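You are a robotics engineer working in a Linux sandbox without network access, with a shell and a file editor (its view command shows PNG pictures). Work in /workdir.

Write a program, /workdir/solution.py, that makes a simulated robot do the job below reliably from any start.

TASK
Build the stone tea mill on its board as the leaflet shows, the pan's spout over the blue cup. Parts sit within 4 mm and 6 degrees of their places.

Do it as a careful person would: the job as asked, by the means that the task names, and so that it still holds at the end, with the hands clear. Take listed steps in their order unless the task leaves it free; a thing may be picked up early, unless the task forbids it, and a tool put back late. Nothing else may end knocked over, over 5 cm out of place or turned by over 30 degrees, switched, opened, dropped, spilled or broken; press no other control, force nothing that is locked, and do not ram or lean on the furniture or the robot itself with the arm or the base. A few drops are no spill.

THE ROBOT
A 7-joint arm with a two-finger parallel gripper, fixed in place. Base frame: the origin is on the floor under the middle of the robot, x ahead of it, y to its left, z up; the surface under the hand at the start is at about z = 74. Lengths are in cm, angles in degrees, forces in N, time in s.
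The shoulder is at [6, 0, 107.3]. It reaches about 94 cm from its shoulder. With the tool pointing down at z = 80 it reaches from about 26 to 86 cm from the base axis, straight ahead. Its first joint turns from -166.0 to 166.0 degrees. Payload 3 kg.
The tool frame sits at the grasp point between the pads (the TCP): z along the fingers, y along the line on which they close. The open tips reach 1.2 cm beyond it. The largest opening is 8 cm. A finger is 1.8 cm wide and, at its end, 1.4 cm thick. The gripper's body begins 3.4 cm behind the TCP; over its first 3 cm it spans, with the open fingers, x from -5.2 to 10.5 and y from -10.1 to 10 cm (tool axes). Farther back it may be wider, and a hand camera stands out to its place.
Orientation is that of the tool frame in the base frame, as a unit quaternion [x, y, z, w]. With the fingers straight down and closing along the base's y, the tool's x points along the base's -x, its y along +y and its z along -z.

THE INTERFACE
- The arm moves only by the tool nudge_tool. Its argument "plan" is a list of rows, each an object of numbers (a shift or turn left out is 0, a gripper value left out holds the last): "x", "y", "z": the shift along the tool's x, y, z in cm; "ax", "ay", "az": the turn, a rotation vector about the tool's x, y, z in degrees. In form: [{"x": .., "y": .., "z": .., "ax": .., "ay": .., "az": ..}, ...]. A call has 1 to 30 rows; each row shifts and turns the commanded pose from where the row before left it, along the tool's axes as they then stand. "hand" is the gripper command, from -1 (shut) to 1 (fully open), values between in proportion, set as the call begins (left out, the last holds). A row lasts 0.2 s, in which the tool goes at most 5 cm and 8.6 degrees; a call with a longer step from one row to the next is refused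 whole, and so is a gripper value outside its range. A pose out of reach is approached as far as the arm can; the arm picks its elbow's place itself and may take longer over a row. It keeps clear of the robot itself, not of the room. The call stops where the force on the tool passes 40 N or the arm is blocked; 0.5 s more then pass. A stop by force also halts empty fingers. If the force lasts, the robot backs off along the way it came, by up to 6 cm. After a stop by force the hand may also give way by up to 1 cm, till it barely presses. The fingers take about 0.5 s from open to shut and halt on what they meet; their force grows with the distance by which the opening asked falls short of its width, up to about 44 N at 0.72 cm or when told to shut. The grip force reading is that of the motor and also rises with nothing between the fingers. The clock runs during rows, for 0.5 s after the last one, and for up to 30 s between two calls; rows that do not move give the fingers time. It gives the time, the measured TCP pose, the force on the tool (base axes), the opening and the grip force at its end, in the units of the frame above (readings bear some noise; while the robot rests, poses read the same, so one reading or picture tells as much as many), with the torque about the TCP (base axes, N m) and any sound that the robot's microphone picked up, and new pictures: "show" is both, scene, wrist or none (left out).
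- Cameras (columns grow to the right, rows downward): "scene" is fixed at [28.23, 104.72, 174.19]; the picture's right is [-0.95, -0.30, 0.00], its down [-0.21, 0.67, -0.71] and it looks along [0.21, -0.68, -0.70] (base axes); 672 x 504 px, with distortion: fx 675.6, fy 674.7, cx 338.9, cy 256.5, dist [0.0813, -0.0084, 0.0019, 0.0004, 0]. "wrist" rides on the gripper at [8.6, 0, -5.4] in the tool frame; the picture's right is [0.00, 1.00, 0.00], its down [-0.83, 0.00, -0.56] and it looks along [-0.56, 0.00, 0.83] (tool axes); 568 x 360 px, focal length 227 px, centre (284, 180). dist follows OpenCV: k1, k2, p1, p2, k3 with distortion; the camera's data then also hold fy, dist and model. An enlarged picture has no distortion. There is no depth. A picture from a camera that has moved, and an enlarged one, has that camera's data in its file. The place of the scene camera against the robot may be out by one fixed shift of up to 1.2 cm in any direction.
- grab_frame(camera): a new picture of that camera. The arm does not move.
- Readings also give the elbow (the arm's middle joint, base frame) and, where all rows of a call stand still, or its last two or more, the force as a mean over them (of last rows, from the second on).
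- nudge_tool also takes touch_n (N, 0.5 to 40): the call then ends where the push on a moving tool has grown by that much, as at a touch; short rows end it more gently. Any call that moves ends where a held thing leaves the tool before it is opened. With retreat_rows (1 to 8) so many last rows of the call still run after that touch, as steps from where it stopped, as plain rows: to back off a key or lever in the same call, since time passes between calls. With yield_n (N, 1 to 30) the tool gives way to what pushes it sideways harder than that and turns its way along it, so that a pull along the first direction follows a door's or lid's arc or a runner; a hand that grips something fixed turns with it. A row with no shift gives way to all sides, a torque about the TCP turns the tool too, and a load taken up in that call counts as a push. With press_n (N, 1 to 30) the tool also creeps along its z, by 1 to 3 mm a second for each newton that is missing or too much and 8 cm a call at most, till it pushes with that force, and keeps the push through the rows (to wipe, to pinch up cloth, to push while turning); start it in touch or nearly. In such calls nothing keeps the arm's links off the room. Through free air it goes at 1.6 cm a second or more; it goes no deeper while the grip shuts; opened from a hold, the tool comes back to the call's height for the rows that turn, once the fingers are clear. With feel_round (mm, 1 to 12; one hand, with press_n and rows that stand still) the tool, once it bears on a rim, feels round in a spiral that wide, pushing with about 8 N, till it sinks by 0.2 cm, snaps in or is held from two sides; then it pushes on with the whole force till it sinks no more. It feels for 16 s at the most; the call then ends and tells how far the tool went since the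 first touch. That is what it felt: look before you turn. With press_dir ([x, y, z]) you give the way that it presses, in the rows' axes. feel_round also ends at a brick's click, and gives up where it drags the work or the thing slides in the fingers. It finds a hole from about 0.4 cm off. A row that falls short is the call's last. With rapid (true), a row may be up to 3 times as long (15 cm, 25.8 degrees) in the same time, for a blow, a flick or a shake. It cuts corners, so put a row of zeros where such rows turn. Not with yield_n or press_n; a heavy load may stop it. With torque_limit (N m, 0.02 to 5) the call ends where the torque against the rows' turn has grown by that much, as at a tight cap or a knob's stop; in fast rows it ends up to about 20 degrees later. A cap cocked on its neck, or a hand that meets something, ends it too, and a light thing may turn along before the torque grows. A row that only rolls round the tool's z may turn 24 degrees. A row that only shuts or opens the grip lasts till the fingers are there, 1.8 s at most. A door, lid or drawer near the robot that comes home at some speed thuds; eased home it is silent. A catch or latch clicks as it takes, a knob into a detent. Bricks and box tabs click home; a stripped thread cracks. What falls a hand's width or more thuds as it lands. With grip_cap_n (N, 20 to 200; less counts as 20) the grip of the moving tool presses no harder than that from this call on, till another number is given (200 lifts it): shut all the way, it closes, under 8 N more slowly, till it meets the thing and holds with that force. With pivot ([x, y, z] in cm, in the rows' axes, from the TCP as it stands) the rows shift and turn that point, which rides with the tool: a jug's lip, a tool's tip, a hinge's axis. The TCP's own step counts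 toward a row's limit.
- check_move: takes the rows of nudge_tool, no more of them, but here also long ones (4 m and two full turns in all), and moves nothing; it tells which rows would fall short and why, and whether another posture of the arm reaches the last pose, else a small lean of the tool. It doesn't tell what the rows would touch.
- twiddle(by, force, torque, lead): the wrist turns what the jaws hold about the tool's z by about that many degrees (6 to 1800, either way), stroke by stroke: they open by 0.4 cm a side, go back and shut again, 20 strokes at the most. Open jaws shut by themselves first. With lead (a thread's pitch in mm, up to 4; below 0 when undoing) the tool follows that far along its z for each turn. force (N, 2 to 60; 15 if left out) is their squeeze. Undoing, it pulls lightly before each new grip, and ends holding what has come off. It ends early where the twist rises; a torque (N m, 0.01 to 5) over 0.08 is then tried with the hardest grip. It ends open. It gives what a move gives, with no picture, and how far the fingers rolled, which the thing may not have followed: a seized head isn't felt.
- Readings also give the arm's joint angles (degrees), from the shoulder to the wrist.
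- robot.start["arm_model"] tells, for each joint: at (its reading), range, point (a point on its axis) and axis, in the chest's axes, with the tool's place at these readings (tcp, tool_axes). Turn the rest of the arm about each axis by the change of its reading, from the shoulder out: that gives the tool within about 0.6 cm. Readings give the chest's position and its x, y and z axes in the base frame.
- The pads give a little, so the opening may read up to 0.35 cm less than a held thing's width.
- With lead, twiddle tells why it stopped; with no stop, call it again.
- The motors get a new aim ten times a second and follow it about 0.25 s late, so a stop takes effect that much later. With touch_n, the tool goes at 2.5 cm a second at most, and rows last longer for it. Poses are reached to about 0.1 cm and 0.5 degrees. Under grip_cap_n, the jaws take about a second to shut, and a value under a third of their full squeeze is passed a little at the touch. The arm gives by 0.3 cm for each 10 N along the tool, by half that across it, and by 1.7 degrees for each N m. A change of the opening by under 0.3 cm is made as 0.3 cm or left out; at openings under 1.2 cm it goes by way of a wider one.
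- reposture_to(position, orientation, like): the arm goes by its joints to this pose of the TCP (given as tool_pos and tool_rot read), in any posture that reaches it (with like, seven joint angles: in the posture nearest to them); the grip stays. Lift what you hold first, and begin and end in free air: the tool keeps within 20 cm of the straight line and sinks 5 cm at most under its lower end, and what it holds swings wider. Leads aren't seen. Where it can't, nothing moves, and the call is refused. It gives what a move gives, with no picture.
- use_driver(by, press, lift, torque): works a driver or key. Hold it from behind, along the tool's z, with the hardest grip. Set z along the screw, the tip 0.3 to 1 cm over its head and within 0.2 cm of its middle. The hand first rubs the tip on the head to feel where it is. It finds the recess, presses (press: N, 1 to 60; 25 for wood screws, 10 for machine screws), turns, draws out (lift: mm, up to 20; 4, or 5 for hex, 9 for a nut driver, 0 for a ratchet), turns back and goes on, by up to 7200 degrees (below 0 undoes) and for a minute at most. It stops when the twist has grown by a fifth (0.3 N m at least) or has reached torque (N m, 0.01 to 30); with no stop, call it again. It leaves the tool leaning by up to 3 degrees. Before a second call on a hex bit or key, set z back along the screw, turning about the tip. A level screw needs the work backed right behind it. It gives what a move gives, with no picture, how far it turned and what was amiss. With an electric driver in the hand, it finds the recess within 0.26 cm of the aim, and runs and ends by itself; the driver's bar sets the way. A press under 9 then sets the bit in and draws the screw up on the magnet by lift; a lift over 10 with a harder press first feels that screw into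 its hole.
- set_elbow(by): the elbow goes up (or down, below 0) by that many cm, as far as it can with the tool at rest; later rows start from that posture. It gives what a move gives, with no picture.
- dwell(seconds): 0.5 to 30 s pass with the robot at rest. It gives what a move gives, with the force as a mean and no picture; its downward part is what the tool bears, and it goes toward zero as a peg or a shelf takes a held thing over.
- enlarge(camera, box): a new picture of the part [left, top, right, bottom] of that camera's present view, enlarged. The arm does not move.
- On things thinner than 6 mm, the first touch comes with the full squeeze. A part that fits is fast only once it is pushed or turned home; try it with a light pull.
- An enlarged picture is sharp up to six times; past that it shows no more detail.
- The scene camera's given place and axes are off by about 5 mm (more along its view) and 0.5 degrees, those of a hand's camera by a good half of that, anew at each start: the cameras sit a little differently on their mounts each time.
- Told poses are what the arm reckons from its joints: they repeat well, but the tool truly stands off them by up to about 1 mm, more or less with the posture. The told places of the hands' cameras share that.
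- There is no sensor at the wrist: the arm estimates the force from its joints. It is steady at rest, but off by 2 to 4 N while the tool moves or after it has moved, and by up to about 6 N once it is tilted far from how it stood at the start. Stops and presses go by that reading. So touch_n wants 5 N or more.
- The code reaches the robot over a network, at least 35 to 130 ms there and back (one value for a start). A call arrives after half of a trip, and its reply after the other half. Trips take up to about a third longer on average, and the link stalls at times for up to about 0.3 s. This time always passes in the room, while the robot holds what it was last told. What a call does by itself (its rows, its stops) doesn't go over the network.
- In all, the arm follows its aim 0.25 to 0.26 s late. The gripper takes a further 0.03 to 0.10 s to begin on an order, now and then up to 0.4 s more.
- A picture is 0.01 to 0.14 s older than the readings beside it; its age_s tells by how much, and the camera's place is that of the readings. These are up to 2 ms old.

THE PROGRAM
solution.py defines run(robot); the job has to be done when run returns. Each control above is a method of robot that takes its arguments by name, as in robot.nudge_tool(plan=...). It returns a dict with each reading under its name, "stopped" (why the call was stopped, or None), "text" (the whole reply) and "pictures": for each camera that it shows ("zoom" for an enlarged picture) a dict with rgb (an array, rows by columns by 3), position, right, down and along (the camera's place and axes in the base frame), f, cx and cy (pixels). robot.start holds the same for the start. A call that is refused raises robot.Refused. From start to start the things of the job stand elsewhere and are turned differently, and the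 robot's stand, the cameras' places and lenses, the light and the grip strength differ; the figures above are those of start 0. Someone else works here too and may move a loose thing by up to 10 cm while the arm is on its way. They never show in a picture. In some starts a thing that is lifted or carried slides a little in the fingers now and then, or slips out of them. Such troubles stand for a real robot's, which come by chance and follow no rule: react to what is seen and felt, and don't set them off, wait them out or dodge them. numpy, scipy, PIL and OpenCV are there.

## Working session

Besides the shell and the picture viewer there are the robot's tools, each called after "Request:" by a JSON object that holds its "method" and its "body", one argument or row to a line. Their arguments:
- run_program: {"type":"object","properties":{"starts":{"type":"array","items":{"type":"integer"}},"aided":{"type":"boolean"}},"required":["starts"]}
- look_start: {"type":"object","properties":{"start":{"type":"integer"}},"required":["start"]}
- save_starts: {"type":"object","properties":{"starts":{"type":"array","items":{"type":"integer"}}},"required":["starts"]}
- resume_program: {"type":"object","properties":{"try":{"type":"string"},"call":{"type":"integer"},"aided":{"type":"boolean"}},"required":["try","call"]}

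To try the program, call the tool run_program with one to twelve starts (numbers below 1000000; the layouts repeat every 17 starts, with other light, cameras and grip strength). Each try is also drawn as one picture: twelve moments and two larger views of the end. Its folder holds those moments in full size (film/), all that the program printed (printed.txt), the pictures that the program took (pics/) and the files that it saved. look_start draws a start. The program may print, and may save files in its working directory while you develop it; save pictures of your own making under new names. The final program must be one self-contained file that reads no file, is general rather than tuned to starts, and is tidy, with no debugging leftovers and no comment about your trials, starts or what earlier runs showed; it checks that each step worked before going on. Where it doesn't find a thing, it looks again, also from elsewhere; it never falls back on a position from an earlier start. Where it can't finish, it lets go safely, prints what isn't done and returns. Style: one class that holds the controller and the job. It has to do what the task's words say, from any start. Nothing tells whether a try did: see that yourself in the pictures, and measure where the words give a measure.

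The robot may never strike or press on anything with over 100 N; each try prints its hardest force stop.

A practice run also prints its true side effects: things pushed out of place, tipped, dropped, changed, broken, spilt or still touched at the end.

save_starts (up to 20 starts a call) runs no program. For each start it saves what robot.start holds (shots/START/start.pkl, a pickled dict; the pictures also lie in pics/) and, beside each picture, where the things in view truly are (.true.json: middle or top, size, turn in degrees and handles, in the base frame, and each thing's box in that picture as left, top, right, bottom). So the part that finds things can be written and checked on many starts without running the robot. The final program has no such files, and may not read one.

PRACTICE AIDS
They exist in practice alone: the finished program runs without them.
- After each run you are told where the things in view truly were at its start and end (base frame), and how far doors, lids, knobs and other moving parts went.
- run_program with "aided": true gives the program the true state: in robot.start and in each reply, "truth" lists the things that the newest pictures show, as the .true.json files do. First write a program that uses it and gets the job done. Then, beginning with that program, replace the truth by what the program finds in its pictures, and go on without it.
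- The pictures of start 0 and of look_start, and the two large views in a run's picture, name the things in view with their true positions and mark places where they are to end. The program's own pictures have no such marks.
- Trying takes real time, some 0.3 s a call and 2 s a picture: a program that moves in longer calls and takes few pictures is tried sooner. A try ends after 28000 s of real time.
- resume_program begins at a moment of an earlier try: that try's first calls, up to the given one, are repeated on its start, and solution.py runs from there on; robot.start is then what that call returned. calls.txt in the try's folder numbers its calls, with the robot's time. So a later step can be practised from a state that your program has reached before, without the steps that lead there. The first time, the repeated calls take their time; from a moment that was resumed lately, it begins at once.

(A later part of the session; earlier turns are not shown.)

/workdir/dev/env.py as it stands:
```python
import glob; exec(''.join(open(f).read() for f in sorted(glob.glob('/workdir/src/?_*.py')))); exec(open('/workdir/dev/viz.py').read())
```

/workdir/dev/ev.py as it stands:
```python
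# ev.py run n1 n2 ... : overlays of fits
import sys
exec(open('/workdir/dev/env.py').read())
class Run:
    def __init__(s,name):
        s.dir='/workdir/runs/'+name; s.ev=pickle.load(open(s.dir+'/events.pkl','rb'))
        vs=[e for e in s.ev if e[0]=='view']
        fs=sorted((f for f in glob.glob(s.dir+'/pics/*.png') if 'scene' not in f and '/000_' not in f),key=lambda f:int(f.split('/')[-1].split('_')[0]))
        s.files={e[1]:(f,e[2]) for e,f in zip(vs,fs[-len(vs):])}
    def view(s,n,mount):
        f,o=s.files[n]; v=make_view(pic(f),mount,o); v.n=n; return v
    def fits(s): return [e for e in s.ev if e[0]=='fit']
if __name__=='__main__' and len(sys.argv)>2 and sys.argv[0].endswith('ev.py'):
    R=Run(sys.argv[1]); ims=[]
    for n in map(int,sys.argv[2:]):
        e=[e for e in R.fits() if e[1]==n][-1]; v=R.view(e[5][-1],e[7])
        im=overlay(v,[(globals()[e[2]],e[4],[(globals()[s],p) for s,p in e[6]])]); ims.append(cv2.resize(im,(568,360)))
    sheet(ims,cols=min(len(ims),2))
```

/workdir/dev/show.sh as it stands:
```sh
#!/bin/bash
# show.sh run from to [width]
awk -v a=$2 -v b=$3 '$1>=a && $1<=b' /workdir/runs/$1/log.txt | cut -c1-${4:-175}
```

View /workdir/runs/028_start33/film.png

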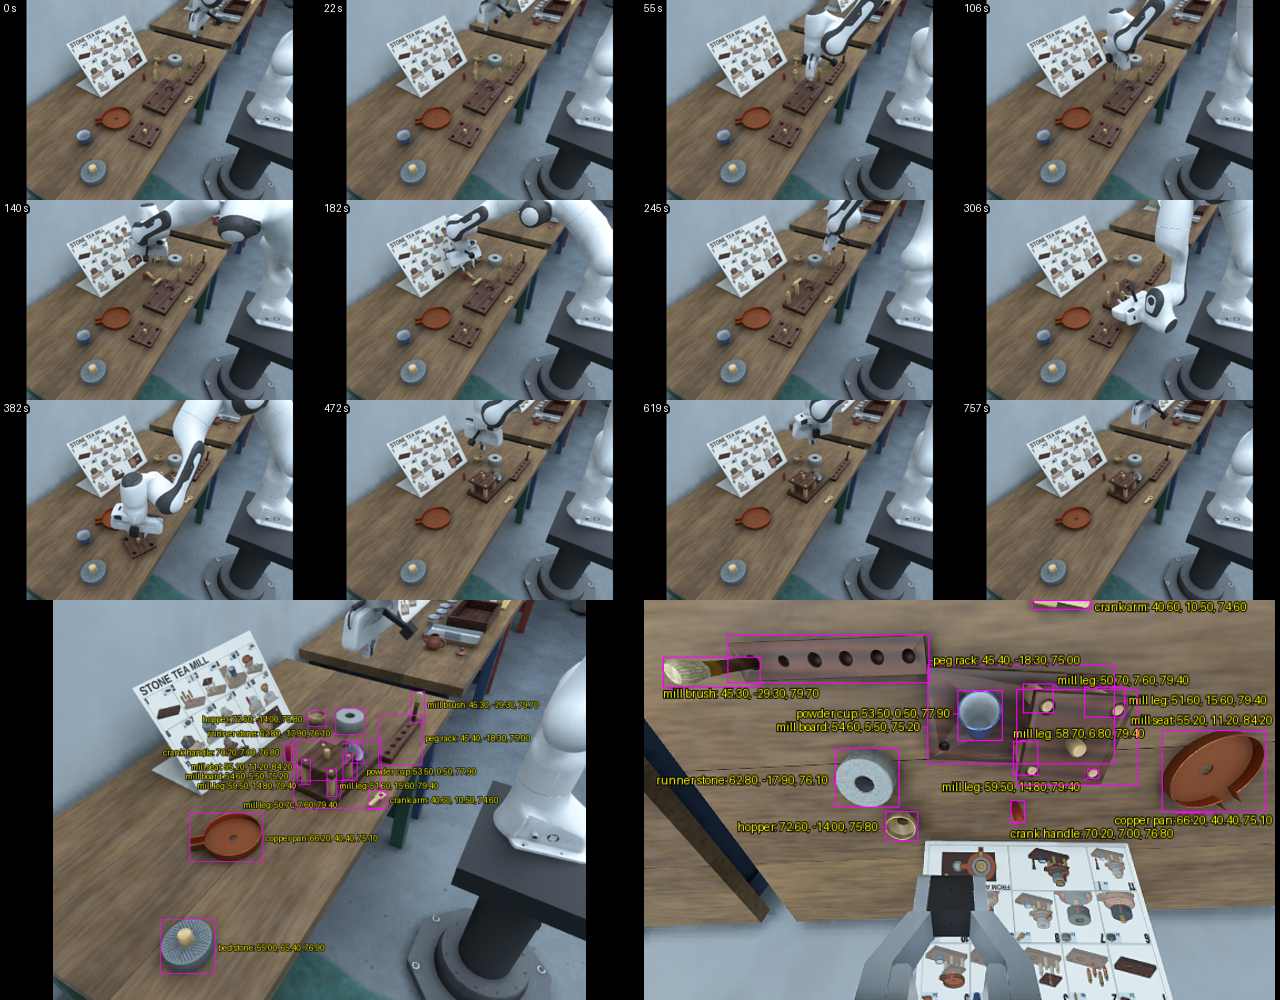

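```bash
cd /workdir && grep -E "BOARD" runs/028_start33/log.txt | cut -c1-150 | head -40; dev/show.sh 028_start33 325 400 170 | grep -v fit0
```

```text
 70   search BOARD q 0.49 merit 0.46 [52.87 14.02 74.8 ] yaw -90 lean 0  14s
126   fit0 BOARD q 0.54 n 3996 moved 0.11/0.2 lean 0.0 | vs truth [-0.12  0.04  0.1 ] yaw 0.2 tilt 0
126   fit BOARD q 0.54 n 3996 moved 0.11/0.2 lean 0.0 | vs truth [-0.12  0.04  0.1 ] yaw 0.2 tilt 0
157    fit0 BOARD q 0.51 n 307 moved 0.08/0.2 lean 0.0 | vs truth [-0.09 -0.01  0.04] yaw 0.4 tilt 0
157    fit BOARD q 0.51 n 307 moved 0.08/0.2 lean 0.0 | vs truth [-0.09 -0.01  0.04] yaw 0.4 tilt 0
180    fit0 BOARD q 0.43 n 329 moved 0.05/0.5 lean 0.0 | vs truth [-0.09  0.12 -0.03] yaw -0.1 tilt 0
180    fit BOARD q 0.43 n 329 moved 0.05/0.5 lean 0.0 | vs truth [-0.09  0.13 -0.03] yaw -0.1 tilt 0
204    fit0 BOARD q 0.54 n 362 moved 0.08/0.1 lean 0.0 | vs truth [-0.02  0.07 -0.01] yaw -0.1 tilt 0
204    fit BOARD q 0.54 n 362 moved 0.08/0.1 lean 0.0 | vs truth [-0.02  0.07 -0.01] yaw -0.1 tilt 0
245    fit0 BOARD q 0.52 n 265 moved 0.15/0.2 lean 0.0 | vs truth [ 0.01 -0.08 -0.03] yaw 0.1 tilt 0
245    fit BOARD q 0.52 n 265 moved 0.15/0.2 lean 0.0 | vs truth [ 0.01 -0.08 -0.03] yaw 0.1 tilt 0
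300   fit0 BOARD q 0.03 n 1993 moved 0.20/0.1 lean 0.0 
300   fit BOARD q 0.03 n 2131 moved 0.41/0.2 lean 0.0 
300   search BOARD q 0.38 merit 0.25 [54.51  5.51 75.13] yaw -96 lean 0  3s
315    fit0 BOARD q 0.59 n 220 moved 0.13/0.1 lean 0.0 | vs truth [-0.14  0.12 -0.04] yaw 0.4 tilt 0
315    fit BOARD q 0.59 n 220 moved 0.13/0.1 lean 0.0 | vs truth [-0.13  0.12 -0.04] yaw 0.3 tilt 0
371   fit0 BOARD q 0.47 n 2028 moved 0.05/0.3 lean 0.0 | vs truth [-0.17  0.1   0.03] yaw 0.1 tilt 0
371   fit BOARD q 0.48 n 2024 moved 0.05/0.3 lean 0.0 | vs truth [-0.17  0.1   0.03] yaw 0.1 tilt 0
392   fit0 BOARD q 0.48 n 1993 moved 0.06/0.0 lean 0.0 | vs truth [-0.12  0.1   0.04] yaw 0.1 tilt 0
392   fit BOARD q 0.48 n 1993 moved 0.06/0.0 lean 0.0 | vs truth [-0.12  0.1   0.04] yaw 0.1 tilt 0
414   fit0 BOARD q 0.49 n 1986 moved 0.04/0.0 lean 0.0 | vs truth [-0.13  0.1   0.04] yaw 0.1 tilt 0
414   fit BOARD q 0.49 n 1986 moved 0.04/0.0 lean 0.0 | vs truth [-0.13  0.1   0.04] yaw 0.1 tilt 0
438   fit0 BOARD q 0.49 n 1986 moved 0.02/0.1 lean 0.0 | vs truth [-0.14  0.11  0.02] yaw 0.1 tilt 0
438   fit BOARD q 0.49 n 1986 moved 0.02/0.1 lean 0.0 | vs truth [-0.14  0.11  0.02] yaw 0.1 tilt 0
460   fit0 BOARD q 0.49 n 1981 moved 0.03/0.0 lean 0.0 | vs truth [-0.13  0.09  0.03] yaw 0.1 tilt 0
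460   fit BOARD q 0.49 n 1979 moved 0.03/0.0 lean 0.0 | vs truth [-0.13  0.09  0.03] yaw 0.1 tilt 0
482   fit0 BOARD q 0.50 n 1983 moved 0.05/0.0 lean 0.0 | vs truth [-0.12  0.07  0.04] yaw 0.1 tilt 0
482   fit BOARD q 0.50 n 1985 moved 0.05/0.0 lean 0.0 | vs truth [-0.12  0.07  0.04] yaw 0.1 tilt 0
506   fit0 BOARD q 0.50 n 1981 moved 0.05/0.0 lean 0.0 | vs truth [-0.13  0.11  0.03] yaw 0.1 tilt 0
506   fit BOARD q 0.50 n 1981 moved 0.05/0.0 lean 0.0 | vs truth [-0.13  0.11  0.03] yaw 0.1 tilt 0
528   fit0 BOARD q 0.49 n 1984 moved 0.04/0.0 lean 0.0 | vs truth [-0.13  0.1   0.04] yaw 0.1 tilt 0
528   fit BOARD q 0.49 n 1981 moved 0.04/0.0 lean 0.0 | vs truth [-0.13  0.1   0.04] yaw 0.1 tilt 0
550   fit0 BOARD q 0.49 n 1985 moved 0.05/0.1 lean 0.0 | vs truth [-0.12  0.09  0.05] yaw 0.1 tilt 0
550   fit BOARD q 0.49 n 1987 moved 0.05/0.1 lean 0.0 | vs truth [-0.12  0.09  0.05] yaw 0.1 tilt 0
574   fit0 BOARD q 0.49 n 1982 moved 0.04/0.0 lean 0.0 | vs truth [-0.13  0.12  0.02] yaw 0.1 tilt 0
574   fit BOARD q 0.49 n 1982 moved 0.04/0.0 lean 0.0 | vs truth [-0.13  0.12  0.02] yaw 0.1 tilt 0
596   fit0 BOARD q 0.49 n 1979 moved 0.04/0.0 lean 0.0 | vs truth [-0.13  0.11  0.04] yaw 0.1 tilt 0
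596   fit BOARD q 0.49 n 1981 moved 0.04/0.0 lean 0.0 | vs truth [-0.13  0.11  0.04] yaw 0.1 tilt 0
618   fit0 BOARD q 0.48 n 1987 moved 0.04/0.0 lean 0.0 | vs truth [-0.12  0.08  0.03] yaw 0.1 tilt 0
618   fit BOARD q 0.48 n 1987 moved 0.04/0.0 lean 0.0 | vs truth [-0.12  0.08  0.03] yaw 0.1 tilt 0
325    nudge 1 {'hand': 0.8, 'grip_cap_n': 200} pos [55.17 11.21 89.55] F [ 0.3  0.6 -1. ] w 7.22 0.1 
328    fit CUP q 0.75 n 273 moved 0.12/0.0 lean 0.0 | vs truth [-0.06  0.13  0.01] tilt 0
329    nudge 3 {'touch_n': 8} pos [68.65 55.94 80.93] F [ 0.9 -1.5  0.6] w 7.22 0.0 
330    nudge 6 {'touch_n': 8} pos [68.67 55.99 78.34] F [0.9 0.2 0.1] w 7.22 0.1 
331    fit CUP q 0.57 n 275 moved 0.13/0.0 lean 0.0 | vs truth [-0.06  0.12  0.1 ] tilt 0
332    nudge 1 {'hand': -1.0, 'grip_cap_n': 25} pos [68.64 56.04 78.34] F [ 0.6 -0.2 -0.4] w 5.57 21.0 
332    hold (0, 0, 4.3) polar [ 42.  84.  78.  10.  -0. -20.] j1 33
334   fit CUP q 0.59 n 274 moved 0.16/0.3 lean 0.3 | vs truth [-0.1   0.1   0.01] tilt 0
334   insert cup t=418
335    INJECT drop cup row 36 of 39
338    nudge 2 {'hand': 0.69} pos [54.71  0.65 82.81] F [ 2.4 -0.3  3. ] w 6.78 0.9 
339    bottom at 5.2 inland 17.5
339  PRINT cup: it slipped out of the fingers
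339  set_down t=429
339  review [54.59  0.6  81.05] t=429
359   find_tumbled cup [54.59  0.6  77.4 ] t=448
359    search CUP q 0.15 merit 0.08 [38.12 13.52 77.32] yaw -6 lean 12 | vs truth [-15.38  13.02  -0.58] tilt 45 2s
359    search CUP q 0.75 merit 0.54 [53.39  0.55 77.97] yaw -72 lean 45 | vs truth [-0.11  0.05  0.07] tilt 45 4s
359    fit CUP q 0.59 n 2610 moved 0.01/1.2 lean 44.3 | vs truth [-0.12  0.04  0.07] tilt 45
371    search CUP none 0s
371    search CUP q 0.82 merit 0.61 [53.4   0.56 77.92] yaw 179 lean 44 | vs truth [-0.1   0.06  0.02] tilt 45 2s
371    fit CUP q 0.62 n 1554 moved 0.01/1.9 lean 44.0 | vs truth [-0.11  0.05  0.02] tilt 45
371   fit BOARD q 0.48 n 2024 moved 0.05/0.3 lean 0.0 | vs truth [-0.17  0.1   0.03] yaw 0.1 tilt 0
371   fit RACK q 0.44 n 1825 moved 0.54/0.9 lean 0.0 | vs truth [0.02 4.05 0.03] yaw 0.1 tilt 0
371   fit LEAFLET q 0.68 n 190 moved 0.11/0.2 lean 0.0 | vs truth [-0.13  0.2   0.  ] yaw 0.1 tilt 0
371   fit HANDLE q 0.57 n 732 moved 0.11/12.0 lean 1.4 | vs truth [-0.13  0.11  0.05] tilt 0
371   fit CRANK q 0.62 n 914 moved 0.08/2.2 lean 2.1 | vs truth [-0.1   0.11  0.08] yaw 0.4 tilt 0
371   fit RUNNER q 0.62 n 1004 moved 0.06/0.3 lean 0.2 | vs truth [-0.08  0.06  0.07] yaw 92.3 tilt 0
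371   fit CUP q 0.59 n 2612 moved 0.05/0.8 lean 44.2 | vs truth [-0.12  0.05  0.07] tilt 45
371   fit SEAT q 0.50 n 3456 moved 0.02/0.4 lean 0.2 | vs truth [-0.1   0.13  0.03] yaw 0.4 tilt 0
371   mounted 5 lost []
371  work_on cup t=463
371   grasp cup t=463
371    rake cup t=463
372     nudge 1 {'hand': -1.0, 'grip_cap_n': 200} pos [52.13  3.05 90.52] F [-0.5 -0.6 -0.2] w 0.0 23.7 
372  PRINT cup: out of reach
372  set_down t=470
372  review [53.38  0.55 77.97] t=470
392   fit BOARD q 0.48 n 1993 moved 0.06/0.0 lean 0.0 | vs truth [-0.12  0.1   0.04] yaw 0.1 tilt 0
392   fit RACK q 0.42 n 2034 moved 0.08/0.0 lean 0.0 | vs truth [0.02 4.07 0.07] yaw 0.1 tilt 0
392   fit LEAFLET q 0.74 n 245 moved 0.06/0.0 lean 0.0 | vs truth [-0.13  0.18  0.  ] yaw 0.1 tilt 0
392   fit HANDLE q 0.59 n 805 moved 0.08/16.0 lean 2.0 | vs truth [-0.12  0.11  0.03] tilt 0
392   fit CRANK q 0.65 n 996 moved 0.12/2.8 lean 2.8 | vs truth [-0.08  0.09  0.1 ] yaw 0.3 tilt 0
392   fit RUNNER q 0.61 n 908 moved 0.02/3.4 lean 0.7 | vs truth [-0.08  0.08  0.09] yaw 95.6 tilt 0
392   fit CUP q 0.57 n 2640 moved 0.03/6.0 lean 43.9 | vs truth [-0.1   0.03  0.06] tilt 45
392   fit SEAT q 0.50 n 3612 moved 0.02/0.5 lean 0.3 | vs truth [-0.08  0.12  0.03] yaw 0.5 tilt 0
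392   mounted 5 lost []
392  work_on cup t=485
392   grasp cup t=485
392    rake cup t=485
393     nudge 1 {'hand': -1.0, 'grip_cap_n': 200} pos [58.06 -2.83 97.13] F [0.5 0.2 0.6] w 0.0 23.4 
393  PRINT cup: out of reach
393  set_down t=489
393  review [53.39  0.53 77.96] t=489
```

```bash
cd /workdir && dev/show.sh 028_start33 244 322 190 | grep -v fit0; sed -n '244,270p' runs/028_start33/calls.txt | cut -c1-200; head -c 1500 runs/028_start33/printed.txt; tail -5 runs/028_start33/printed.txt | cut -c1-600
```

```text
244    fit LEG q 0.80 n 165 moved 0.03/0.1 lean 0.1 | vs truth [-0.08  0.02  0.13] tilt 0
245    fit BOARD q 0.52 n 265 moved 0.15/0.2 lean 0.0 | vs truth [ 0.01 -0.08 -0.03] yaw 0.1 tilt 0
248    fit LEG q 0.82 n 165 moved 0.00/0.0 lean 0.2 | vs truth [-0.09  0.06  0.07] tilt 0
249    nudge 4 {'touch_n': 6} pos [48.22 24.07 80.91] F [-1.   0.8  3.2] w 2.18 35.5 
250    nudge 8 {'touch_n': 6} pos [48.21 24.09 79.39] F [-1.  -0.1  3.2] w 2.18 35.0 stopped in row 8: the force on the tool changed by as much a
251   nudge 1 {'hand': 0.05, 'grip_cap_n': 200} pos [48.2  24.09 79.38] F [-0.4 -0.1  1.7] w 4.17 0.0 
253   fit LEG q 0.89 n 195 moved 0.02/0.0 lean 0.2 | vs truth [-0.13  0.05  0.05] tilt 0
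253  work_on seat t=315
253   grasp seat t=315
255    nudge 1 {'hand': -0.1, 'grip_cap_n': 200} pos [48.29 24.11 87.2 ] F [0.4 0.2 0.8] w 3.58 0.1 
258    fit SEAT q 0.61 n 458 moved 0.05/0.1 lean 0.0 | vs truth [-0.18  0.12  0.03] yaw 89.5 tilt 0
259    nudge 3 {'touch_n': 8} pos [48.33 40.5  79.61] F [-0.1 -1.   2.8] w 3.58 0.0 
260    nudge 6 {'touch_n': 8} pos [48.26 40.57 76.98] F [ 1.7 -1.   0.2] w 3.58 0.0 
261    fit SEAT q 0.57 n 428 moved 0.05/0.0 lean 0.0 | vs truth [-0.17  0.09  0.03] yaw 89.5 tilt 0
262    nudge 1 {'hand': -1.0, 'grip_cap_n': 200} pos [48.29 40.53 77.  ] F [ 0.4 -1.1  0.4] w 1.74 35.2 
262    hold (0, 0, 3) polar [44. 59. 77. 21. -0.  0.] j1 4
264   fit SEAT q 0.61 n 403 moved 0.09/0.3 lean 0.3 | vs truth [-0.13  0.01  0.07] yaw 89.6 tilt 0
264   insert seat t=330
265    INJECT drop seat row 8 of 17
267    nudge 2 {'hand': -0.26} pos [50.78 27.07 88.21] F [ 1.9 -1.3  0.6] w 2.94 0.0 
268    bottom at 11.2 inland 9.4
268  PRINT seat: it slipped out of the fingers
268  set_down t=334
268  review [50.69 27.06 87.06] t=334
288   find_tumbled seat [50.69 27.06 80.35] t=351
288    search SEAT q 0.66 merit 0.58 [48.03 45.92 75.87] yaw 60 lean 0 | vs truth [-0.17  0.12  0.07] yaw 90.2 tilt 0 1s
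288    search SEAT q 0.55 merit 0.39 [47.98 45.9  75.8 ] yaw 151 lean 2 | vs truth [-0.22  0.1   0.  ] yaw -179.2 tilt 0 4s
288    fit SEAT q 0.60 n 3162 moved 0.00/0.0 lean 0.2 | vs truth [-0.17  0.13  0.07] yaw 90.2 tilt 0
300    search SEAT q 0.70 merit 0.61 [48.08 45.87 75.86] yaw 60 lean 0 | vs truth [-0.12  0.07  0.06] yaw 90.1 tilt 0 1s
300    search SEAT q 0.70 merit 0.52 [48.08 45.87 75.86] yaw 60 lean 0 | vs truth [-0.12  0.07  0.06] yaw 90.1 tilt 0 3s
300    fit SEAT q 0.59 n 2822 moved 0.01/0.1 lean 0.3 | vs truth [-0.12  0.07  0.06] yaw 90.1 tilt 0
300   fit BOARD q 0.03 n 2131 moved 0.41/0.2 lean 0.0 
300   search BOARD q 0.38 merit 0.25 [54.51  5.51 75.13] yaw -96 lean 0  3s
300   fit LEAFLET q 0.84 n 160 moved 0.09/0.2 lean 0.0 
300   fit CRANK q 0.68 n 895 moved 0.06/2.2 lean 2.2 | vs truth [-0.08  0.1   0.03] yaw 0.2 tilt 0
300   fit PAN q 0.55 n 2627 moved 0.17/0.5 lean 0.5 | vs truth [-0.09  0.16 -0.2 ] yaw 0.1 tilt 0
300   fit SEAT q 0.60 n 3162 moved 0.10/0.2 lean 0.2 | vs truth [-0.17  0.13  0.07] yaw 90.2 tilt 0
300   fit LEG q 0.67 n 1659 moved 0.15/0.2 lean 0.2 | vs truth [-0.13  0.11  0.02] tilt 0
300   fit LEG q 0.65 n 903 moved 0.17/0.4 lean 0.3 | vs truth [-0.06  0.11  0.03] tilt 0
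300   fit LEG q 0.62 n 1186 moved 0.14/0.3 lean 0.2 | vs truth [-0.06  0.08  0.01] tilt 0
300   fit LEG q 0.54 n 598 moved 0.20/0.2 lean 0.2 | vs truth [-0.05  0.09  0.03] tilt 0
300   mounted 4 lost []
300  work_on seat t=367
300   grasp seat t=367
302    nudge 1 {'hand': -0.1, 'grip_cap_n': 200} pos [43.67 47.45 91.37] F [ 0.7 -1.1 -1. ] w 3.64 0.1 
305    fit SEAT q 0.70 n 509 moved 0.15/0.0 lean 0.0 | vs truth [-0.1   0.    0.04] yaw 90.2 tilt 0
306    nudge 3 {'touch_n': 8} pos [48.19 45.87 79.64] F [ 0.5 -0.8  0.2] w 3.64 0.0 
307    nudge 6 {'touch_n': 8} pos [48.18 45.78 76.98] F [0.7 0.  0.9] w 3.64 0.0 
308    fit SEAT q 0.58 n 457 moved 0.06/0.1 lean 0.0 | vs truth [-0.11  0.05  0.02] yaw 90.1 tilt 0
309    nudge 1 {'hand': -1.0, 'grip_cap_n': 200} pos [48.18 45.77 76.99] F [ 1.  -1.4  2.2] w 1.74 34.7 
309    hold (0, 0, 3) polar [47. 62. 77. 63. -0. -0.] j1 22
311   fit SEAT q 0.61 n 453 moved 0.09/0.2 lean 0.1 | vs truth [-0.14  0.02  0.01] yaw 90.2 tilt 0
311   insert seat t=389
314    fit SEAT q 0.53 n 453 moved 0.04/0.3 lean 0.5 | vs truth [-0.14  0.07  0.02] yaw 90.3 tilt 0
314    fit SEAT q 0.26 n 454 moved 0.21/0.9 lean 1.1 | vs truth [-0.07  0.18 -0.7 ] yaw 90.3 tilt 0
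314    fit SEAT q 0.25 n 474 moved 0.12/5.0 lean 4.8 | vs truth [-0.1   0.2  -1.64] yaw 90.5 tilt 0
314    fit SEAT q 0.26 n 479 moved 0.23/6.8 lean 6.5 | vs truth [-0.09  0.23 -2.29] yaw 90.4 tilt 0
314    fit SEAT q 0.28 n 421 moved 0.39/4.0 lean 11.0 | vs truth [-0.28 -0.01  0.22] yaw 90.2 tilt 0
315    fit BOARD q 0.59 n 220 moved 0.13/0.1 lean 0.0 | vs truth [-0.13  0.12 -0.04] yaw 0.3 tilt 0
318    fit SEAT q 0.53 n 452 moved 0.01/0.1 lean 0.3 | vs truth [-0.14  0.05 -0.01] yaw 89.7 tilt 1
318    fit SEAT q 0.27 n 455 moved 0.20/0.9 lean 0.8 | vs truth [-0.03  0.17 -0.74] yaw 89.8 tilt 1
318    fit SEAT q 0.19 n 472 moved 0.15/1.7 lean 1.6 | vs truth [-0.05  0.26 -1.57] yaw 89.6 tilt 1
318    fit SEAT q 0.21 n 479 moved 0.13/5.9 lean 5.8 | vs truth [-0.05  0.27 -2.38] yaw 89.9 tilt 1
318    fit SEAT q 0.28 n 426 moved 0.23/4.1 lean 11.8 | vs truth [-0.13  0.06  0.06] yaw 88.8 tilt 1
319    nudge 4 {'touch_n': 6} pos [55.09 11.33 87.02] F [ 0.9  0.  -0.3] w 1.74 34.9 
320    nudge 8 {'touch_n': 6} pos [55.19 11.26 85.39] F [-0.5  0.   1.5] w 1.74 34.8 stopped in row 8: the force on the tool changed by as much a
321   nudge 1 {'hand': -0.1, 'grip_cap_n': 200} pos [55.2  11.26 85.4 ] F [ 0.  -0.4  1.2] w 3.64 0.0 
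244 305.7 s enlarge
245 305.8 s enlarge
246 306.0 s check_move
247 307.2 s nudge_tool
248 307.3 s enlarge
249 308.8 s nudge_tool
250 311.2 s nudge_tool
251 312.2 s nudge_tool
252 314.8 s nudge_tool
253 314.9 s enlarge
254 315.8 s check_move
255 316.8 s nudge_tool
256 317.1 s check_move
257 323.1 s nudge_tool
258 323.2 s enlarge
259 324.5 s nudge_tool
260 326.3 s nudge_tool
261 326.4 s grab_frame
262 327.6 s nudge_tool
263 329.5 s nudge_tool
264 329.6 s grab_frame
265 330.1 s check_move
266 332.3 s nudge_tool
267 333.3 s nudge_tool
268 334.1 s nudge_tool
269 334.4 s check_move
270 338.8 s nudge_tool
[94] leg 1: it slipped out of the fingers
[268] seat: it slipped out of the fingers
[339] cup: it slipped out of the fingers
[372] cup: out of reach
[393] cup: out of reach
[418] cup: out of reach
[439] cup: out of reach
[461] cup: out of reach
[486] cup: out of reach
[507] cup: out of reach
[529] cup: out of reach
[554] cup: out of reach
[575] cup: out of reach
[597] cup: out of reach
[618] Not done: gave up on cup. Not mounted: cup, pan, bed stone, runner stone, crank arm, crank
[529] cup: out of reach
[554] cup: out of reach
[575] cup: out of reach
[597] cup: out of reach
[618] Not done: gave up on cup. Not mounted: cup, pan, bed stone, runner stone, crank arm, crank
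```

```bash
cd /workdir && ls runs/028_start33/pics | tr '\n' ' ' | cut -c1-3000 | tr ' ' '\n' | grep -v json | awk 'NR>85 && NR<110' | tr '\n' ' '; ls runs/028_start33/film; cat dev/crop.py; cat dev/pics.py; sed -n 268,290p runs/028_start33/calls.txt
```

```text
214_zoom.png 220_zoom.png 223_zoom.png 226_zoom.png 229_zoom.png 230_wrist.png 234_zoom.png 239_zoom.png 244_zoom.png 248_zoom.png 251_zoom.png 254_zoom.png 258_zoom.png 264_zoom.png 267_zoom.png 270_zoom.png 274_zoom.png 275_zoom.png 278_zoom.png 283_zoom.png 289_zoom.png 292_wrist.png 295_wrist.png 3 00_0s.png
01_22s.png
02_55s.png
03_106s.png
04_140s.png
05_182s.png
06_245s.png
07_306s.png
08_382s.png
09_472s.png
10_619s.png
11_757s.png
# crop.py run:n ... : enlarged crops round the last fit at those calls
exec(open('/workdir/dev/ev.py').read().split("if __name__")[0])
ims=[]
for a in sys.argv[1:]:
    run,n=a.split(':'); R=Run(run); e=[e for e in R.fits() if e[1]==int(n)][-1]; v=R.view(e[5][-1],e[7]); sh=globals()[e[2]]
    px=project(v,apply(e[4],skin_of(sh)))[0]; c=(px.min(0)+px.max(0))/2; h=(px.max(0)-px.min(0)).max()/2+8
    im=cv2.imread(R.files[e[5][-1]][0])[...,::-1]; s=190/h
    im=cv2.warpAffine(im,np.array([[s,0,190-s*c[0]],[0,s,190-s*c[1]]]),(380,380),flags=cv2.INTER_CUBIC); cv2.putText(im,a[4:],(5,20),0,.6,(255,255,0),2); ims.append(im)
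sheet(ims,cols=min(3,len(ims)))
# pics.py run n1 n2 ... : the program's pictures by call number
exec(open('/workdir/dev/ev.py').read())
R=Run(sys.argv[1]); ks=sorted(R.files)
ims=[]
for n in map(int,sys.argv[2:]):
    k=min(ks,key=lambda k:abs(k-n)); im=cv2.resize(cv2.imread(R.files[k][0])[...,::-1],(480,304)); cv2.putText(im,str(k),(5,20),0,.7,(255,255,0),2); ims.append(im)
sheet(ims,cols=min(3,len(ims)))
268 334.1 s nudge_tool
269 334.4 s check_move
270 338.8 s nudge_tool
271 338.9 s grab_frame
272 339.0 s enlarge
273 339.2 s check_move
274 341.3 s nudge_tool
275 341.4 s grab_frame
276 341.5 s enlarge
277 341.7 s check_move
278 344.3 s nudge_tool
279 344.4 s grab_frame
280 344.5 s enlarge
281 344.8 s check_move
282 347.8 s nudge_tool
283 347.9 s grab_frame
284 348.0 s enlarge
285 348.2 s check_move
286 351.2 s nudge_tool
287 351.3 s grab_frame
288 351.5 s enlarge
289 357.1 s check_move
290 359.3 s nudge_tool
```

```bash
cd /workdir && python dev/pics.py 028_start33 253 258 261 264 271 275 279 283 287
```

```text
(no output)
```

View /workdir/m.png

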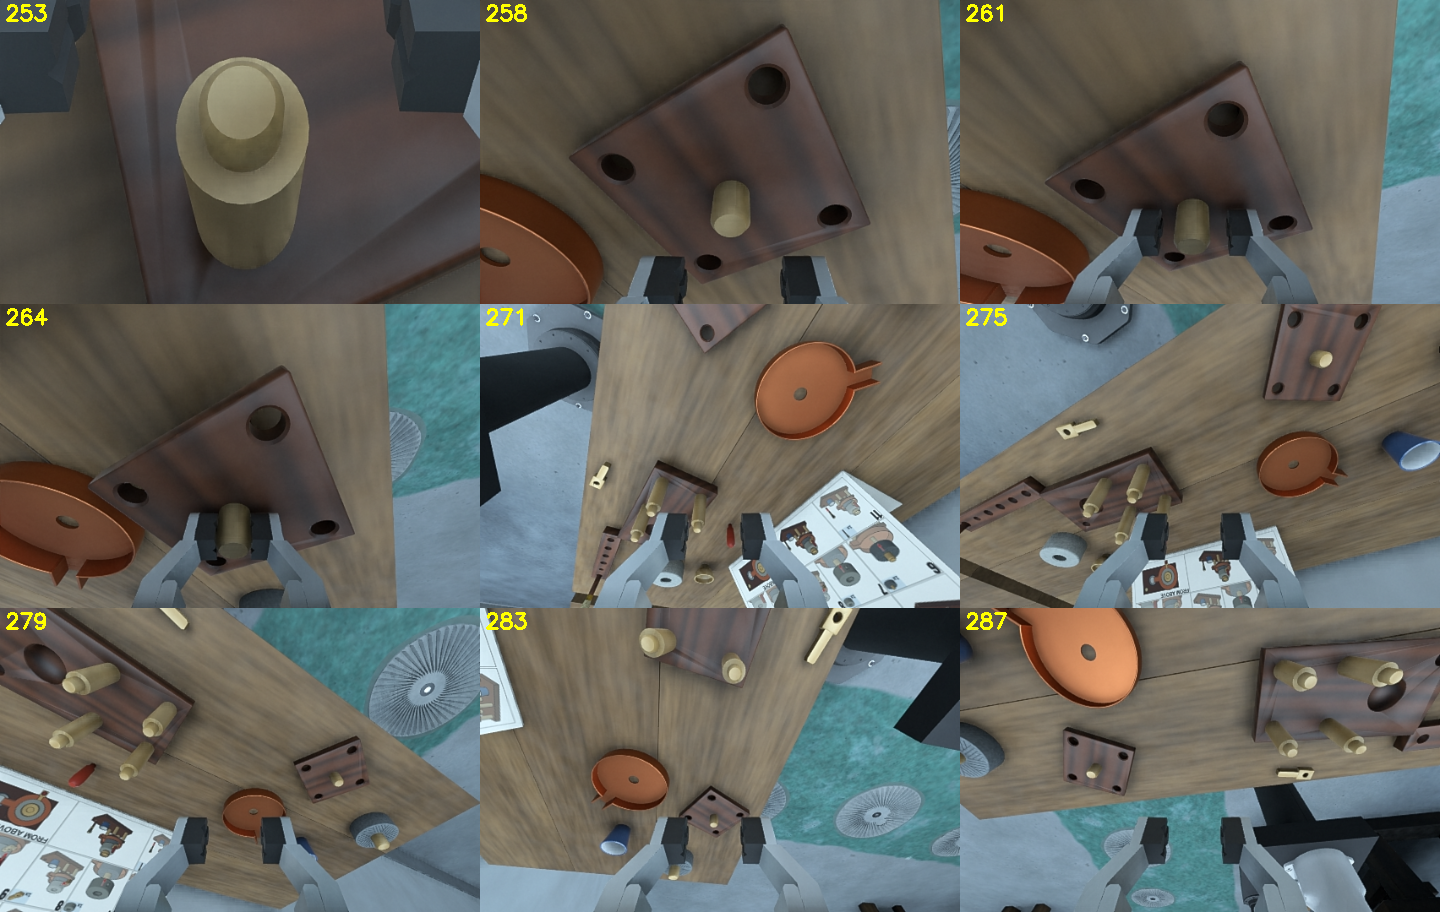

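```bash
cd /workdir && cat dev/t15.py | head -70; cat dev/t20.py | head -40; sed -n 1,60p dev/ev.py; ls runs/028_start33/*.pkl runs/028_start38/*.pkl | tr '\n' ' '
```

```text
# dead ends of the planner: every part in every resting pose, in the open
exec(open('/workdir/dev/t10.py').read().split("if __name__")[0])
import time
np.set_printoptions(precision=1,suppress=True,linewidth=200)
fs=sorted(glob.glob('/workdir/runs/023_start31/state_*.pkl'))
REST={'leg 1':[90],'cup':[80,180],'crank arm':['x90','x-90'],'crank handle':[87],'hopper':[57,180],'brush':[87],'bed stone':[90],'runner stone':[90,180]}
SETTLE={'crank arm':lambda l:0 if l<55 else 180 if l>118 else 90,'cup':lambda l:0 if l<35 else 180 if l>140 else 80,'hopper':lambda l:0 if l<35 else 180 if l>118 else 57}
rng=np.random.default_rng(1)
for name in sys.argv[1:] or REST:
    f=next(f for f in fs if next(n for n in PARTS if n not in builder(f).mounted)==name and name in builder(f).poses)
    for lean in REST[name]:
      for trial in range(3):
        b=builder(f); sh=SHAPES[name]
        for n in list(b.poses):
            if n in PARTS and n not in b.mounted and n!=name: del b.poses[n]
        rot=turn('x',float(lean[1:])) if isinstance(lean,str) else turn('y',lean)
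        at=apply(b.poses["board"],[(10,16,0),(24,8,0),(-28,10,0)][trial])[:2]
        b.poses[name]=resting(sh,shift(*at)@turn('z',rng.uniform(0,360))@rot@shift(*-sh.middle)); story=[]
        for step in range(6):
            P=b.plan(name,False)
            if not P: story.append('DEAD'); break
            p=P[0]; story.append('lean %.0f pitch %.0f'%(lean_of(b.poses[name]),lean_of(p.tool@DOWN)))
            if p.end is not None: story.append('HOME'); break
            b.held,b.hold,b.grip,b.tool,b.opening=name,p.hold,inv(p.grip),shift(z=3)@p.tool,p.hold.width
            sp=b.free_spots(); b.held=None
            if not sp: story.append('NOSPOT'); break
            pose=sp[0]@b.grip; story.append('-> %.0f'%lean_of(pose))
            if name in SETTLE:
                ax=unit(np.cross((0,0,1),pose[:3,2])); d=SETTLE[name](lean_of(pose))-lean_of(pose)
                pose=frame(from_twist([0,0,0,*ax*d])[:3,:3]@pose[:3,:3],pose[:3,3])
            b.poses[name]=resting(sh,pose)
        print(name,lean,at,*story,sep=' | ',flush=True)
exec(open('/workdir/dev/t10.py').read().split("if __name__")[0])
import time
np.set_printoptions(precision=1,suppress=True,linewidth=200)
b=builder('runs/025_start29/state_0873.pkl'); R=b.poses['rack']; B=b.poses['board']; b.doubt=0
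def show(tag):
    t=time.time(); P=b.plan('brush',False); S=b.strokes('brush'); a=inv(b.poses['rack'])
    print(tag,'plans',len(P),P[0].hold.at if P else '','strokes',len(S),*([S[0].cost.round(),apply(a,b.middle('brush')),(a@S[0].start)[:3,3],a[:3,:3]@S[0].way,to_polar(S[0].start)[3:],lean_of(S[0].start@DOWN).round()] if S else []),'%.1fs'%(time.time()-t))
for tag,fr,x,y,yaw in (('rack',R,0,3.45,0),('rack',R,0,3.2,176),('rack',R,5,3.9,10),('rack front',R,0,-3.45,0),('board',B,5,7.75,0),('board mill',B,-5,7.75,0),('board front',B,0,-7.75,0),('board end',B,13.5,0,90)):
    b.poses['brush']=resting(BRUSH,fr@shift(x,y)@turn('z',yaw)@turn('y',87)@shift(*-BRUSH.middle)); show(tag)
# ev.py run n1 n2 ... : overlays of fits
import sys
exec(open('/workdir/dev/env.py').read())
class Run:
    def __init__(s,name):
        s.dir='/workdir/runs/'+name; s.ev=pickle.load(open(s.dir+'/events.pkl','rb'))
        vs=[e for e in s.ev if e[0]=='view']
        fs=sorted((f for f in glob.glob(s.dir+'/pics/*.png') if 'scene' not in f and '/000_' not in f),key=lambda f:int(f.split('/')[-1].split('_')[0]))
        s.files={e[1]:(f,e[2]) for e,f in zip(vs,fs[-len(vs):])}
    def view(s,n,mount):
        f,o=s.files[n]; v=make_view(pic(f),mount,o); v.n=n; return v
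    def fits(s): return [e for e in s.ev if e[0]=='fit']
if __name__=='__main__' and len(sys.argv)>2 and sys.argv[0].endswith('ev.py'):
    R=Run(sys.argv[1]); ims=[]
    for n in map(int,sys.argv[2:]):
        e=[e for e in R.fits() if e[1]==n][-1]; v=R.view(e[5][-1],e[7])
        im=overlay(v,[(globals()[e[2]],e[4],[(globals()[s],p) for s,p in e[6]])]); ims.append(cv2.resize(im,(568,360)))
    sheet(ims,cols=min(len(ims),2))
runs/028_start33/events.pkl runs/028_start33/state_0079.pkl runs/028_start33/state_0138.pkl runs/028_start33/state_0165.pkl runs/028_start33/state_0189.pkl runs/028_start33/state_0212.pkl runs/028_start33/state_0230.pkl runs/028_start33/state_0253.pkl runs/028_start33/state_0300.pkl runs/028_start33/state_0323.pkl runs/028_start33/state_0371.pkl runs/028_start33/state_0392.pkl runs/028_start33/state_0414.pkl runs/028_start33/state_0438.pkl runs/028_start33/state_0460.pkl runs/028_start33/state_0482.pkl runs/028_start33/state_0506.pkl runs/028_start33/state_0528.pkl runs/028_start33/state_0550.pkl runs/028_start33/state_0574.pkl runs/028_start33/state_0596.pkl runs/028_start38/events.pkl runs/028_start38/state_0075.pkl runs/028_start38/state_0134.pkl runs/028_start38/state_0152.pkl runs/028_start38/state_0175.pkl runs/028_start38/state_0198.pkl runs/028_start38/state_0221.pkl runs/028_start38/state_0244.pkl runs/028_start38/state_0267.pkl runs/028_start38/state_0314.pkl runs/028_start38/state_0337.pkl runs/028_start38/state_0360.pkl runs/028_start38/state_0383.pkl runs/028_start38/state_0409.pkl runs/028_start38/state_0432.pkl runs/028_start38/state_0455.pkl runs/028_start38/state_0502.pkl runs/028_start38/state_0521.pkl runs/028_start38/state_0558.pkl runs/028_start38/state_0581.pkl runs/028_start38/state_0617.pkl runs/028_start38/state_0649.pkl runs/028_start38/state_0675.pkl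 runs/028_start38/state_0704.pkl runs/028_start38/state_0733.pkl runs/028_start38/state_0762.pkl runs/028_start38/state_0791.pkl runs/028_start38/state_0820.pkl runs/028_start38/state_0849.pkl 
```

```bash
cd /workdir && dev/show.sh 028_start38 466 720 170 | grep -vE "fit0|fit (BOARD|LEAFLET|RACK|PAN|CUP|BRUSH|LEG|SEAT|BED)" | head -110; python dev/pics.py 028_start33 341 345 349 353 357 362; cp m.png m2.png;  python dev/pics.py 028_start38 659 663 667 671 675 679
```

```text
466   fit HOPPER q 0.71 n 318 moved 0.04/0.1 lean 0.1 | vs truth [ 0.06 -0.14 -0.04] tilt 0
466   insert hopper t=553
467    INJECT drop hopper row 28 of 32
469    nudge 2 {'hand': 0.68} pos [19.64 53.29 96.38] F [0.2 1.2 0.4] w 6.72 0.0 
469    SOUND thud
470    bottom at 17.4 inland 18.7
470  PRINT hopper: it slipped out of the fingers
470  set_down t=562
470  review [19.68 53.23 95.01] t=562
490   find_tumbled hopper [19.68 53.23 84.98] t=578
490    search HOPPER q 0.40 merit 0.28 [22.21 60.14 73.65] yaw -5 lean 13 | vs truth [ 0.31 -0.16 -2.15] tilt 180 1s
490    search HOPPER q 0.62 merit 0.29 [21.97 60.32 75.9 ] yaw 20 lean 172 | vs truth [0.07 0.02 0.1 ] tilt 180 4s
490    fit HOPPER q 0.56 n 1388 moved 0.05/2.6 lean 172.1 | vs truth [0.12 0.03 0.11] tilt 180
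502    search HOPPER q 0.36 merit 0.21 [22.01 60.27 73.76] yaw -11 lean 14 | vs truth [ 0.11 -0.03 -2.04] tilt 180 1s
502    search HOPPER q 0.71 merit 0.29 [22.04 60.34 75.89] yaw -11 lean 173 | vs truth [0.14 0.04 0.09] tilt 180 2s
502    fit HOPPER q 0.54 n 726 moved 0.02/1.9 lean 172.7 | vs truth [0.13 0.03 0.1 ] tilt 180
502   fit HOPPER q 0.56 n 1391 moved 0.09/2.5 lean 171.4 | vs truth [0.22 0.03 0.1 ] tilt 180
502   fit HANDLE q 0.71 n 591 moved 0.07/0.7 lean 2.2 | vs truth [ 0.03 -0.11  0.1 ] tilt 2
502   fit CRANK q 0.58 n 408 moved 0.06/0.8 lean 2.3 | vs truth [ 0.1  -0.15  0.03] yaw -0.1 tilt 2
502   fit RUNNER q 0.59 n 2072 moved 0.07/0.8 lean 0.2 | vs truth [ 0.08 -0.16  0.09] yaw -1.0 tilt 0
502   mounted 11 lost []
502  work_on hopper t=594
502   grasp hopper t=594
504    nudge 1 {'hand': 0.8, 'grip_cap_n': 200} pos [19.23 60.15 93.33] F [-0.7 -0.2 -0.8] w 7.23 0.0 
508    fit HOPPER q 0.74 n 159 moved 0.11/6.0 lean 177.5 | vs truth [ 0.14 -0.06  0.11] tilt 180
509    nudge 4 {'touch_n': 8} pos [21.97 60.28 79.66] F [-0.3  0.9  1.1] w 7.23 0.1 
510    nudge 9 {'touch_n': 8} pos [21.88 60.25 75.6 ] F [-0.2 -1.   1.8] w 7.23 0.0 
511    fit HOPPER q 0.77 n 144 moved 0.04/1.4 lean 179.7 | vs truth [ 0.14 -0.03  0.08] tilt 180
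512    nudge 1 {'hand': -1.0, 'grip_cap_n': 25} pos [21.88 60.24 75.61] F [-0.2 -0.9  1.8] w 5.55 21.7 
512    hold (0, 0, 3.1) polar [ 75.  62.  76. 175.   0. -11.] j1 64
514   fit HOPPER q 0.77 n 143 moved 0.05/0.4 lean 179.9 | vs truth [0.05 0.03 0.12] tilt 180
514   set_down t=615
517    fit HOPPER q 0.80 n 143 moved 0.01/0.1 lean 110.2 | vs truth [ 0.14 -0.13  0.16] tilt 110
518    nudge 10 {'touch_n': 6} pos [ 9.   64.17 77.11] F [0.7 0.8 2.9] w 5.55 21.8 stopped in row 10: the force on the tool changed by as much 
519    nudge 1 {'hand': 0.8, 'grip_cap_n': 200} pos [ 9.09 64.12 77.14] F [0.9 1.5 2. ] w 7.23 0.1 
521    fit HOPPER q 0.47 n 147 moved 0.42/3.6 lean 110.0 | vs truth [-0.14  0.02  1.04] tilt 58
521  work_on hopper t=627
521   grasp hopper t=627
523    nudge 1 {'hand': 0.8, 'grip_cap_n': 200} pos [ 9.08 64.16 83.19] F [-0.8  1.   0.3] w 7.23 0.1 
526    fit HOPPER q 0.12 n 274 moved 0.16/2.2 lean 112.1 | vs truth [-0.02  0.02  1.16] tilt 58
526  PRINT hopper: the hopper is not where it was
526  set_down t=631
526  review [ 8.67 64.12 77.04] t=631
546   fit HOPPER q 0.14 n 1882 moved 0.28/2.1 lean 109.3 | vs truth [ 0.15 -0.01  1.03] tilt 58
546   fit RUNNER q 0.59 n 500 moved 0.05/0.6 lean 0.4 | vs truth [ 0.11 -0.16  0.16] yaw 0.4 tilt 0
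546   find_tumbled hopper [ 8.67 64.12 78.94] t=649
546    search HOPPER q 0.30 merit 0.24 [ 9.22 63.89 75.12] yaw -10 lean 14 | vs truth [ 0.42 -0.21 -0.88] tilt 58 3s
546    search HOPPER q 0.69 merit 0.49 [ 8.88 63.99 76.09] yaw -49 lean 59 | vs truth [ 0.08 -0.11  0.09] tilt 58 5s
546    fit HOPPER q 0.61 n 2840 moved 0.00/4.6 lean 57.8 | vs truth [ 0.07 -0.11  0.09] tilt 58
558    search HOPPER q 0.31 merit 0.24 [ 9.14 63.99 75.21] yaw 5 lean 21 | vs truth [ 0.34 -0.11 -0.79] tilt 58 1s
558    search HOPPER q 0.76 merit 0.55 [ 8.87 64.   76.08] yaw 28 lean 58 | vs truth [ 0.07 -0.1   0.08] tilt 58 2s
558    fit HOPPER q 0.60 n 1826 moved 0.02/3.1 lean 57.6 | vs truth [ 0.07 -0.1   0.06] tilt 58
558   fit HOPPER q 0.61 n 2836 moved 0.04/0.1 lean 57.7 | vs truth [ 0.07 -0.11  0.1 ] tilt 58
558   mounted 11 lost []
558  work_on hopper t=665
558   grasp hopper t=665
560    nudge 1 {'hand': 0.8, 'grip_cap_n': 200} pos [ 6.2  63.31 88.44] F [ 0.5  1.1 -0.6] w 7.23 0.2 
563    fit HOPPER q 0.84 n 324 moved 0.07/0.2 lean 57.6 | vs truth [ 0.12 -0.09  0.05] tilt 58
564    nudge 3 {'touch_n': 8} pos [ 9.83 63.59 81.39] F [-0.2  0.1  0.7] w 7.23 0.1 
565    nudge 10 {'touch_n': 8} pos [ 9.86 63.67 76.85] F [0.2 1.1 1.1] w 7.23 0.0 
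566    fit HOPPER q 0.82 n 334 moved 0.01/0.2 lean 57.7 | vs truth [ 0.12 -0.09  0.05] tilt 58
567    nudge 1 {'hand': -1.0, 'grip_cap_n': 25} pos [ 9.85 63.66 76.86] F [0.1 1.  1. ] w 5.52 21.8 
567    hold (0, 0, 3.1) polar [86. 64. 77. 69.  1. 12.] j1 100
569   fit HOPPER q 0.79 n 334 moved 0.06/0.1 lean 57.7 | vs truth [ 0.11 -0.12 -0.03] tilt 58
569   insert hopper t=682
572    fit HOPPER q 0.76 n 334 moved 0.03/0.2 lean 0.4 | vs truth [ 0.12 -0.13  0.09] tilt 0
573    fit RUNNER q 0.59 n 199 moved 0.12/0.3 lean 0.0 | vs truth [ 0.19 -0.2   0.14] yaw 0.3 tilt 0
576    fit HOPPER q 0.77 n 332 moved 0.01/0.0 lean 0.2 | vs truth [ 0.11 -0.17  0.17] tilt 0
577    nudge 4 {'touch_n': 6} pos [19.66 47.89 95.05] F [-0.3  0.1  3. ] w 5.52 21.4 
578    nudge 7 {'touch_n': 6} pos [19.67 47.93 93.64] F [0.3 0.5 4.4] w 5.52 22.0 stopped in row 7: the force on the tool changed by as much a
579   nudge 1 {'hand': 0.8, 'grip_cap_n': 200} pos [19.68 47.93 93.63] F [0.5 0.7 3.6] w 7.2 0.1 
581   fit HOPPER q 0.75 n 344 moved 0.05/0.1 lean 0.2 | vs truth [ 0.07 -0.23  0.11] tilt 0
581  work_on brush t=695
581   grasp brush t=695
583    nudge 1 {'hand': -0.05, 'grip_cap_n': 200} pos [19.66 47.91 97.48] F [-0.1  0.7  1.8] w 3.81 0.2 
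587    nudge 3 {'touch_n': 8} pos [45.75 11.67 86.92] F [-0.2 -0.6  0.9] w 3.81 0.0 
588    nudge 11 {'touch_n': 8} pos [45.71 11.66 81.92] F [-0.2  0.8  0.2] w 3.81 0.0 
590    nudge 1 {'hand': -1.0, 'grip_cap_n': 200} pos [45.71 11.69 81.88] F [-0.1  0.8  0.4] w 1.62 44.4 
590    hold (0, 0, 7.3) polar [16. 41. 82. 24.  0.  0.] j1 68
592   insert brush t=708
600    nudge 4 {'touch_n': 6} pos [33.48 39.56 83.83] F [-0.3  1.2  0.7] w 1.62 44.3 
601    nudge 9 {'touch_n': 6} pos [33.49 39.66 82.14] F [-0.2  1.2  0.7] w 1.62 43.9 stopped in row 9: the force on the tool changed by as much a
602   nudge 1 {'hand': -0.05, 'grip_cap_n': 200} pos [33.48 39.66 82.14] F [-1.1  0.5  1. ] w 3.81 0.1 
604  INJECT crank turned -8
604  grasp crank handle t=722
606   nudge 1 {'hand': -0.15, 'grip_cap_n': 200} pos [33.46 39.58 88.77] F [ 0.8  0.3 -1. ] w 3.42 0.0 
609   fit HANDLE q 0.84 n 92 moved 0.10/0.6 lean 2.7 | vs truth [ 0.01 -0.18  0.12] tilt 2
610   nudge 4 {'touch_n': 8} pos [14.05 42.03 96.36] F [-0.1  1.2  0.6] w 3.42 0.2 
611   nudge 8 {'touch_n': 8} pos [14.09 42.25 92.46] F [0.2 0.5 0.6] w 3.42 0.2 
612   fit HANDLE q 0.82 n 67 moved 0.12/0.4 lean 2.4 | vs truth [ 0.03 -0.11  0.03] tilt 2
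613   nudge 1 {'hand': -1.0, 'grip_cap_n': 200} pos [14.09 42.25 92.47] F [0.2 0.5 0.6] w 1.83 43.5 
613   hold (0, 0, 3.8) polar [79. 43. 92. -8. -1. -2.] j1 94
614  nudge 20 {'touch_n': 12} pos [13.3  43.02 92.46] F [ 2.3 -2.4  0.5] w 1.83 43.8 
614  SOUND thud
615  nudge 1 {'hand': -0.15, 'grip_cap_n': 200} pos [13.3  43.02 92.46] F [ 1.9 -1.   0.1] w 3.45 0.0 
617  fit HANDLE q 0.84 n 85 moved 0.19/0.2 lean 2.4 | vs truth [ 0.09 -0.18  0.03] tilt 2
617  check t=739
617   review [21.41 45.59 74.  ] t=739
637    fit HOPPER q 0.06 n 3051 moved 0.58/8.4 lean 8.4 | vs truth [10.88  4.94 16.1 ] tilt 58
637    fit HANDLE q 0.60 n 742 moved 0.11/0.8 lean 2.2 | vs truth [ 0.05 -0.17  0.09] tilt 2
637    fit CRANK q 0.48 n 624 moved 0.73/7.5 lean 3.7 | vs truth [ 0.02 -0.14 -0.01] yaw -0.4 tilt 2
637    fit RUNNER q 0.61 n 2090 moved 0.32/2.0 lean 0.5 | vs truth [ 0.04 -0.09  0.06] yaw 3.2 tilt 0
637    find_tumbled hopper [21.41 45.59 86.22] t=754
637     search HOPPER q 0.22 merit 0.16 [ 8.1  42.84 74.93] yaw 1 lean 21 | vs truth [-0.5  -0.36 -1.07] tilt 58 2s
637     search HOPPER q 0.59 merit 0.37 [ 8.63 43.02 76.11] yaw 123 lean 58 | vs truth [ 0.03 -0.18  0.11] tilt 58 3s
637     fit HOPPER q 0.55 n 1652 moved 0.00/1.1 lean 58.1 | vs truth [ 0.03 -0.18  0.12] tilt 58
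649     search HOPPER q 0.38 merit 0.29 [ 8.57 42.36 75.37] yaw 9 lean 9 | vs truth [-0.03 -0.84 -0.63] tilt 58 2s
649     search HOPPER q 0.77 merit 0.49 [ 8.62 43.05 76.06] yaw 64 lean 58 | vs truth [ 0.02 -0.15  0.06] tilt 58 2s
649     fit HOPPER q 0.70 n 1526 moved 0.02/2.2 lean 58.0 | vs truth [ 0.02 -0.15  0.05] tilt 58
649    fit HOPPER q 0.55 n 1654 moved 0.08/0.3 lean 58.1 | vs truth [ 0.03 -0.18  0.12] tilt 58
```

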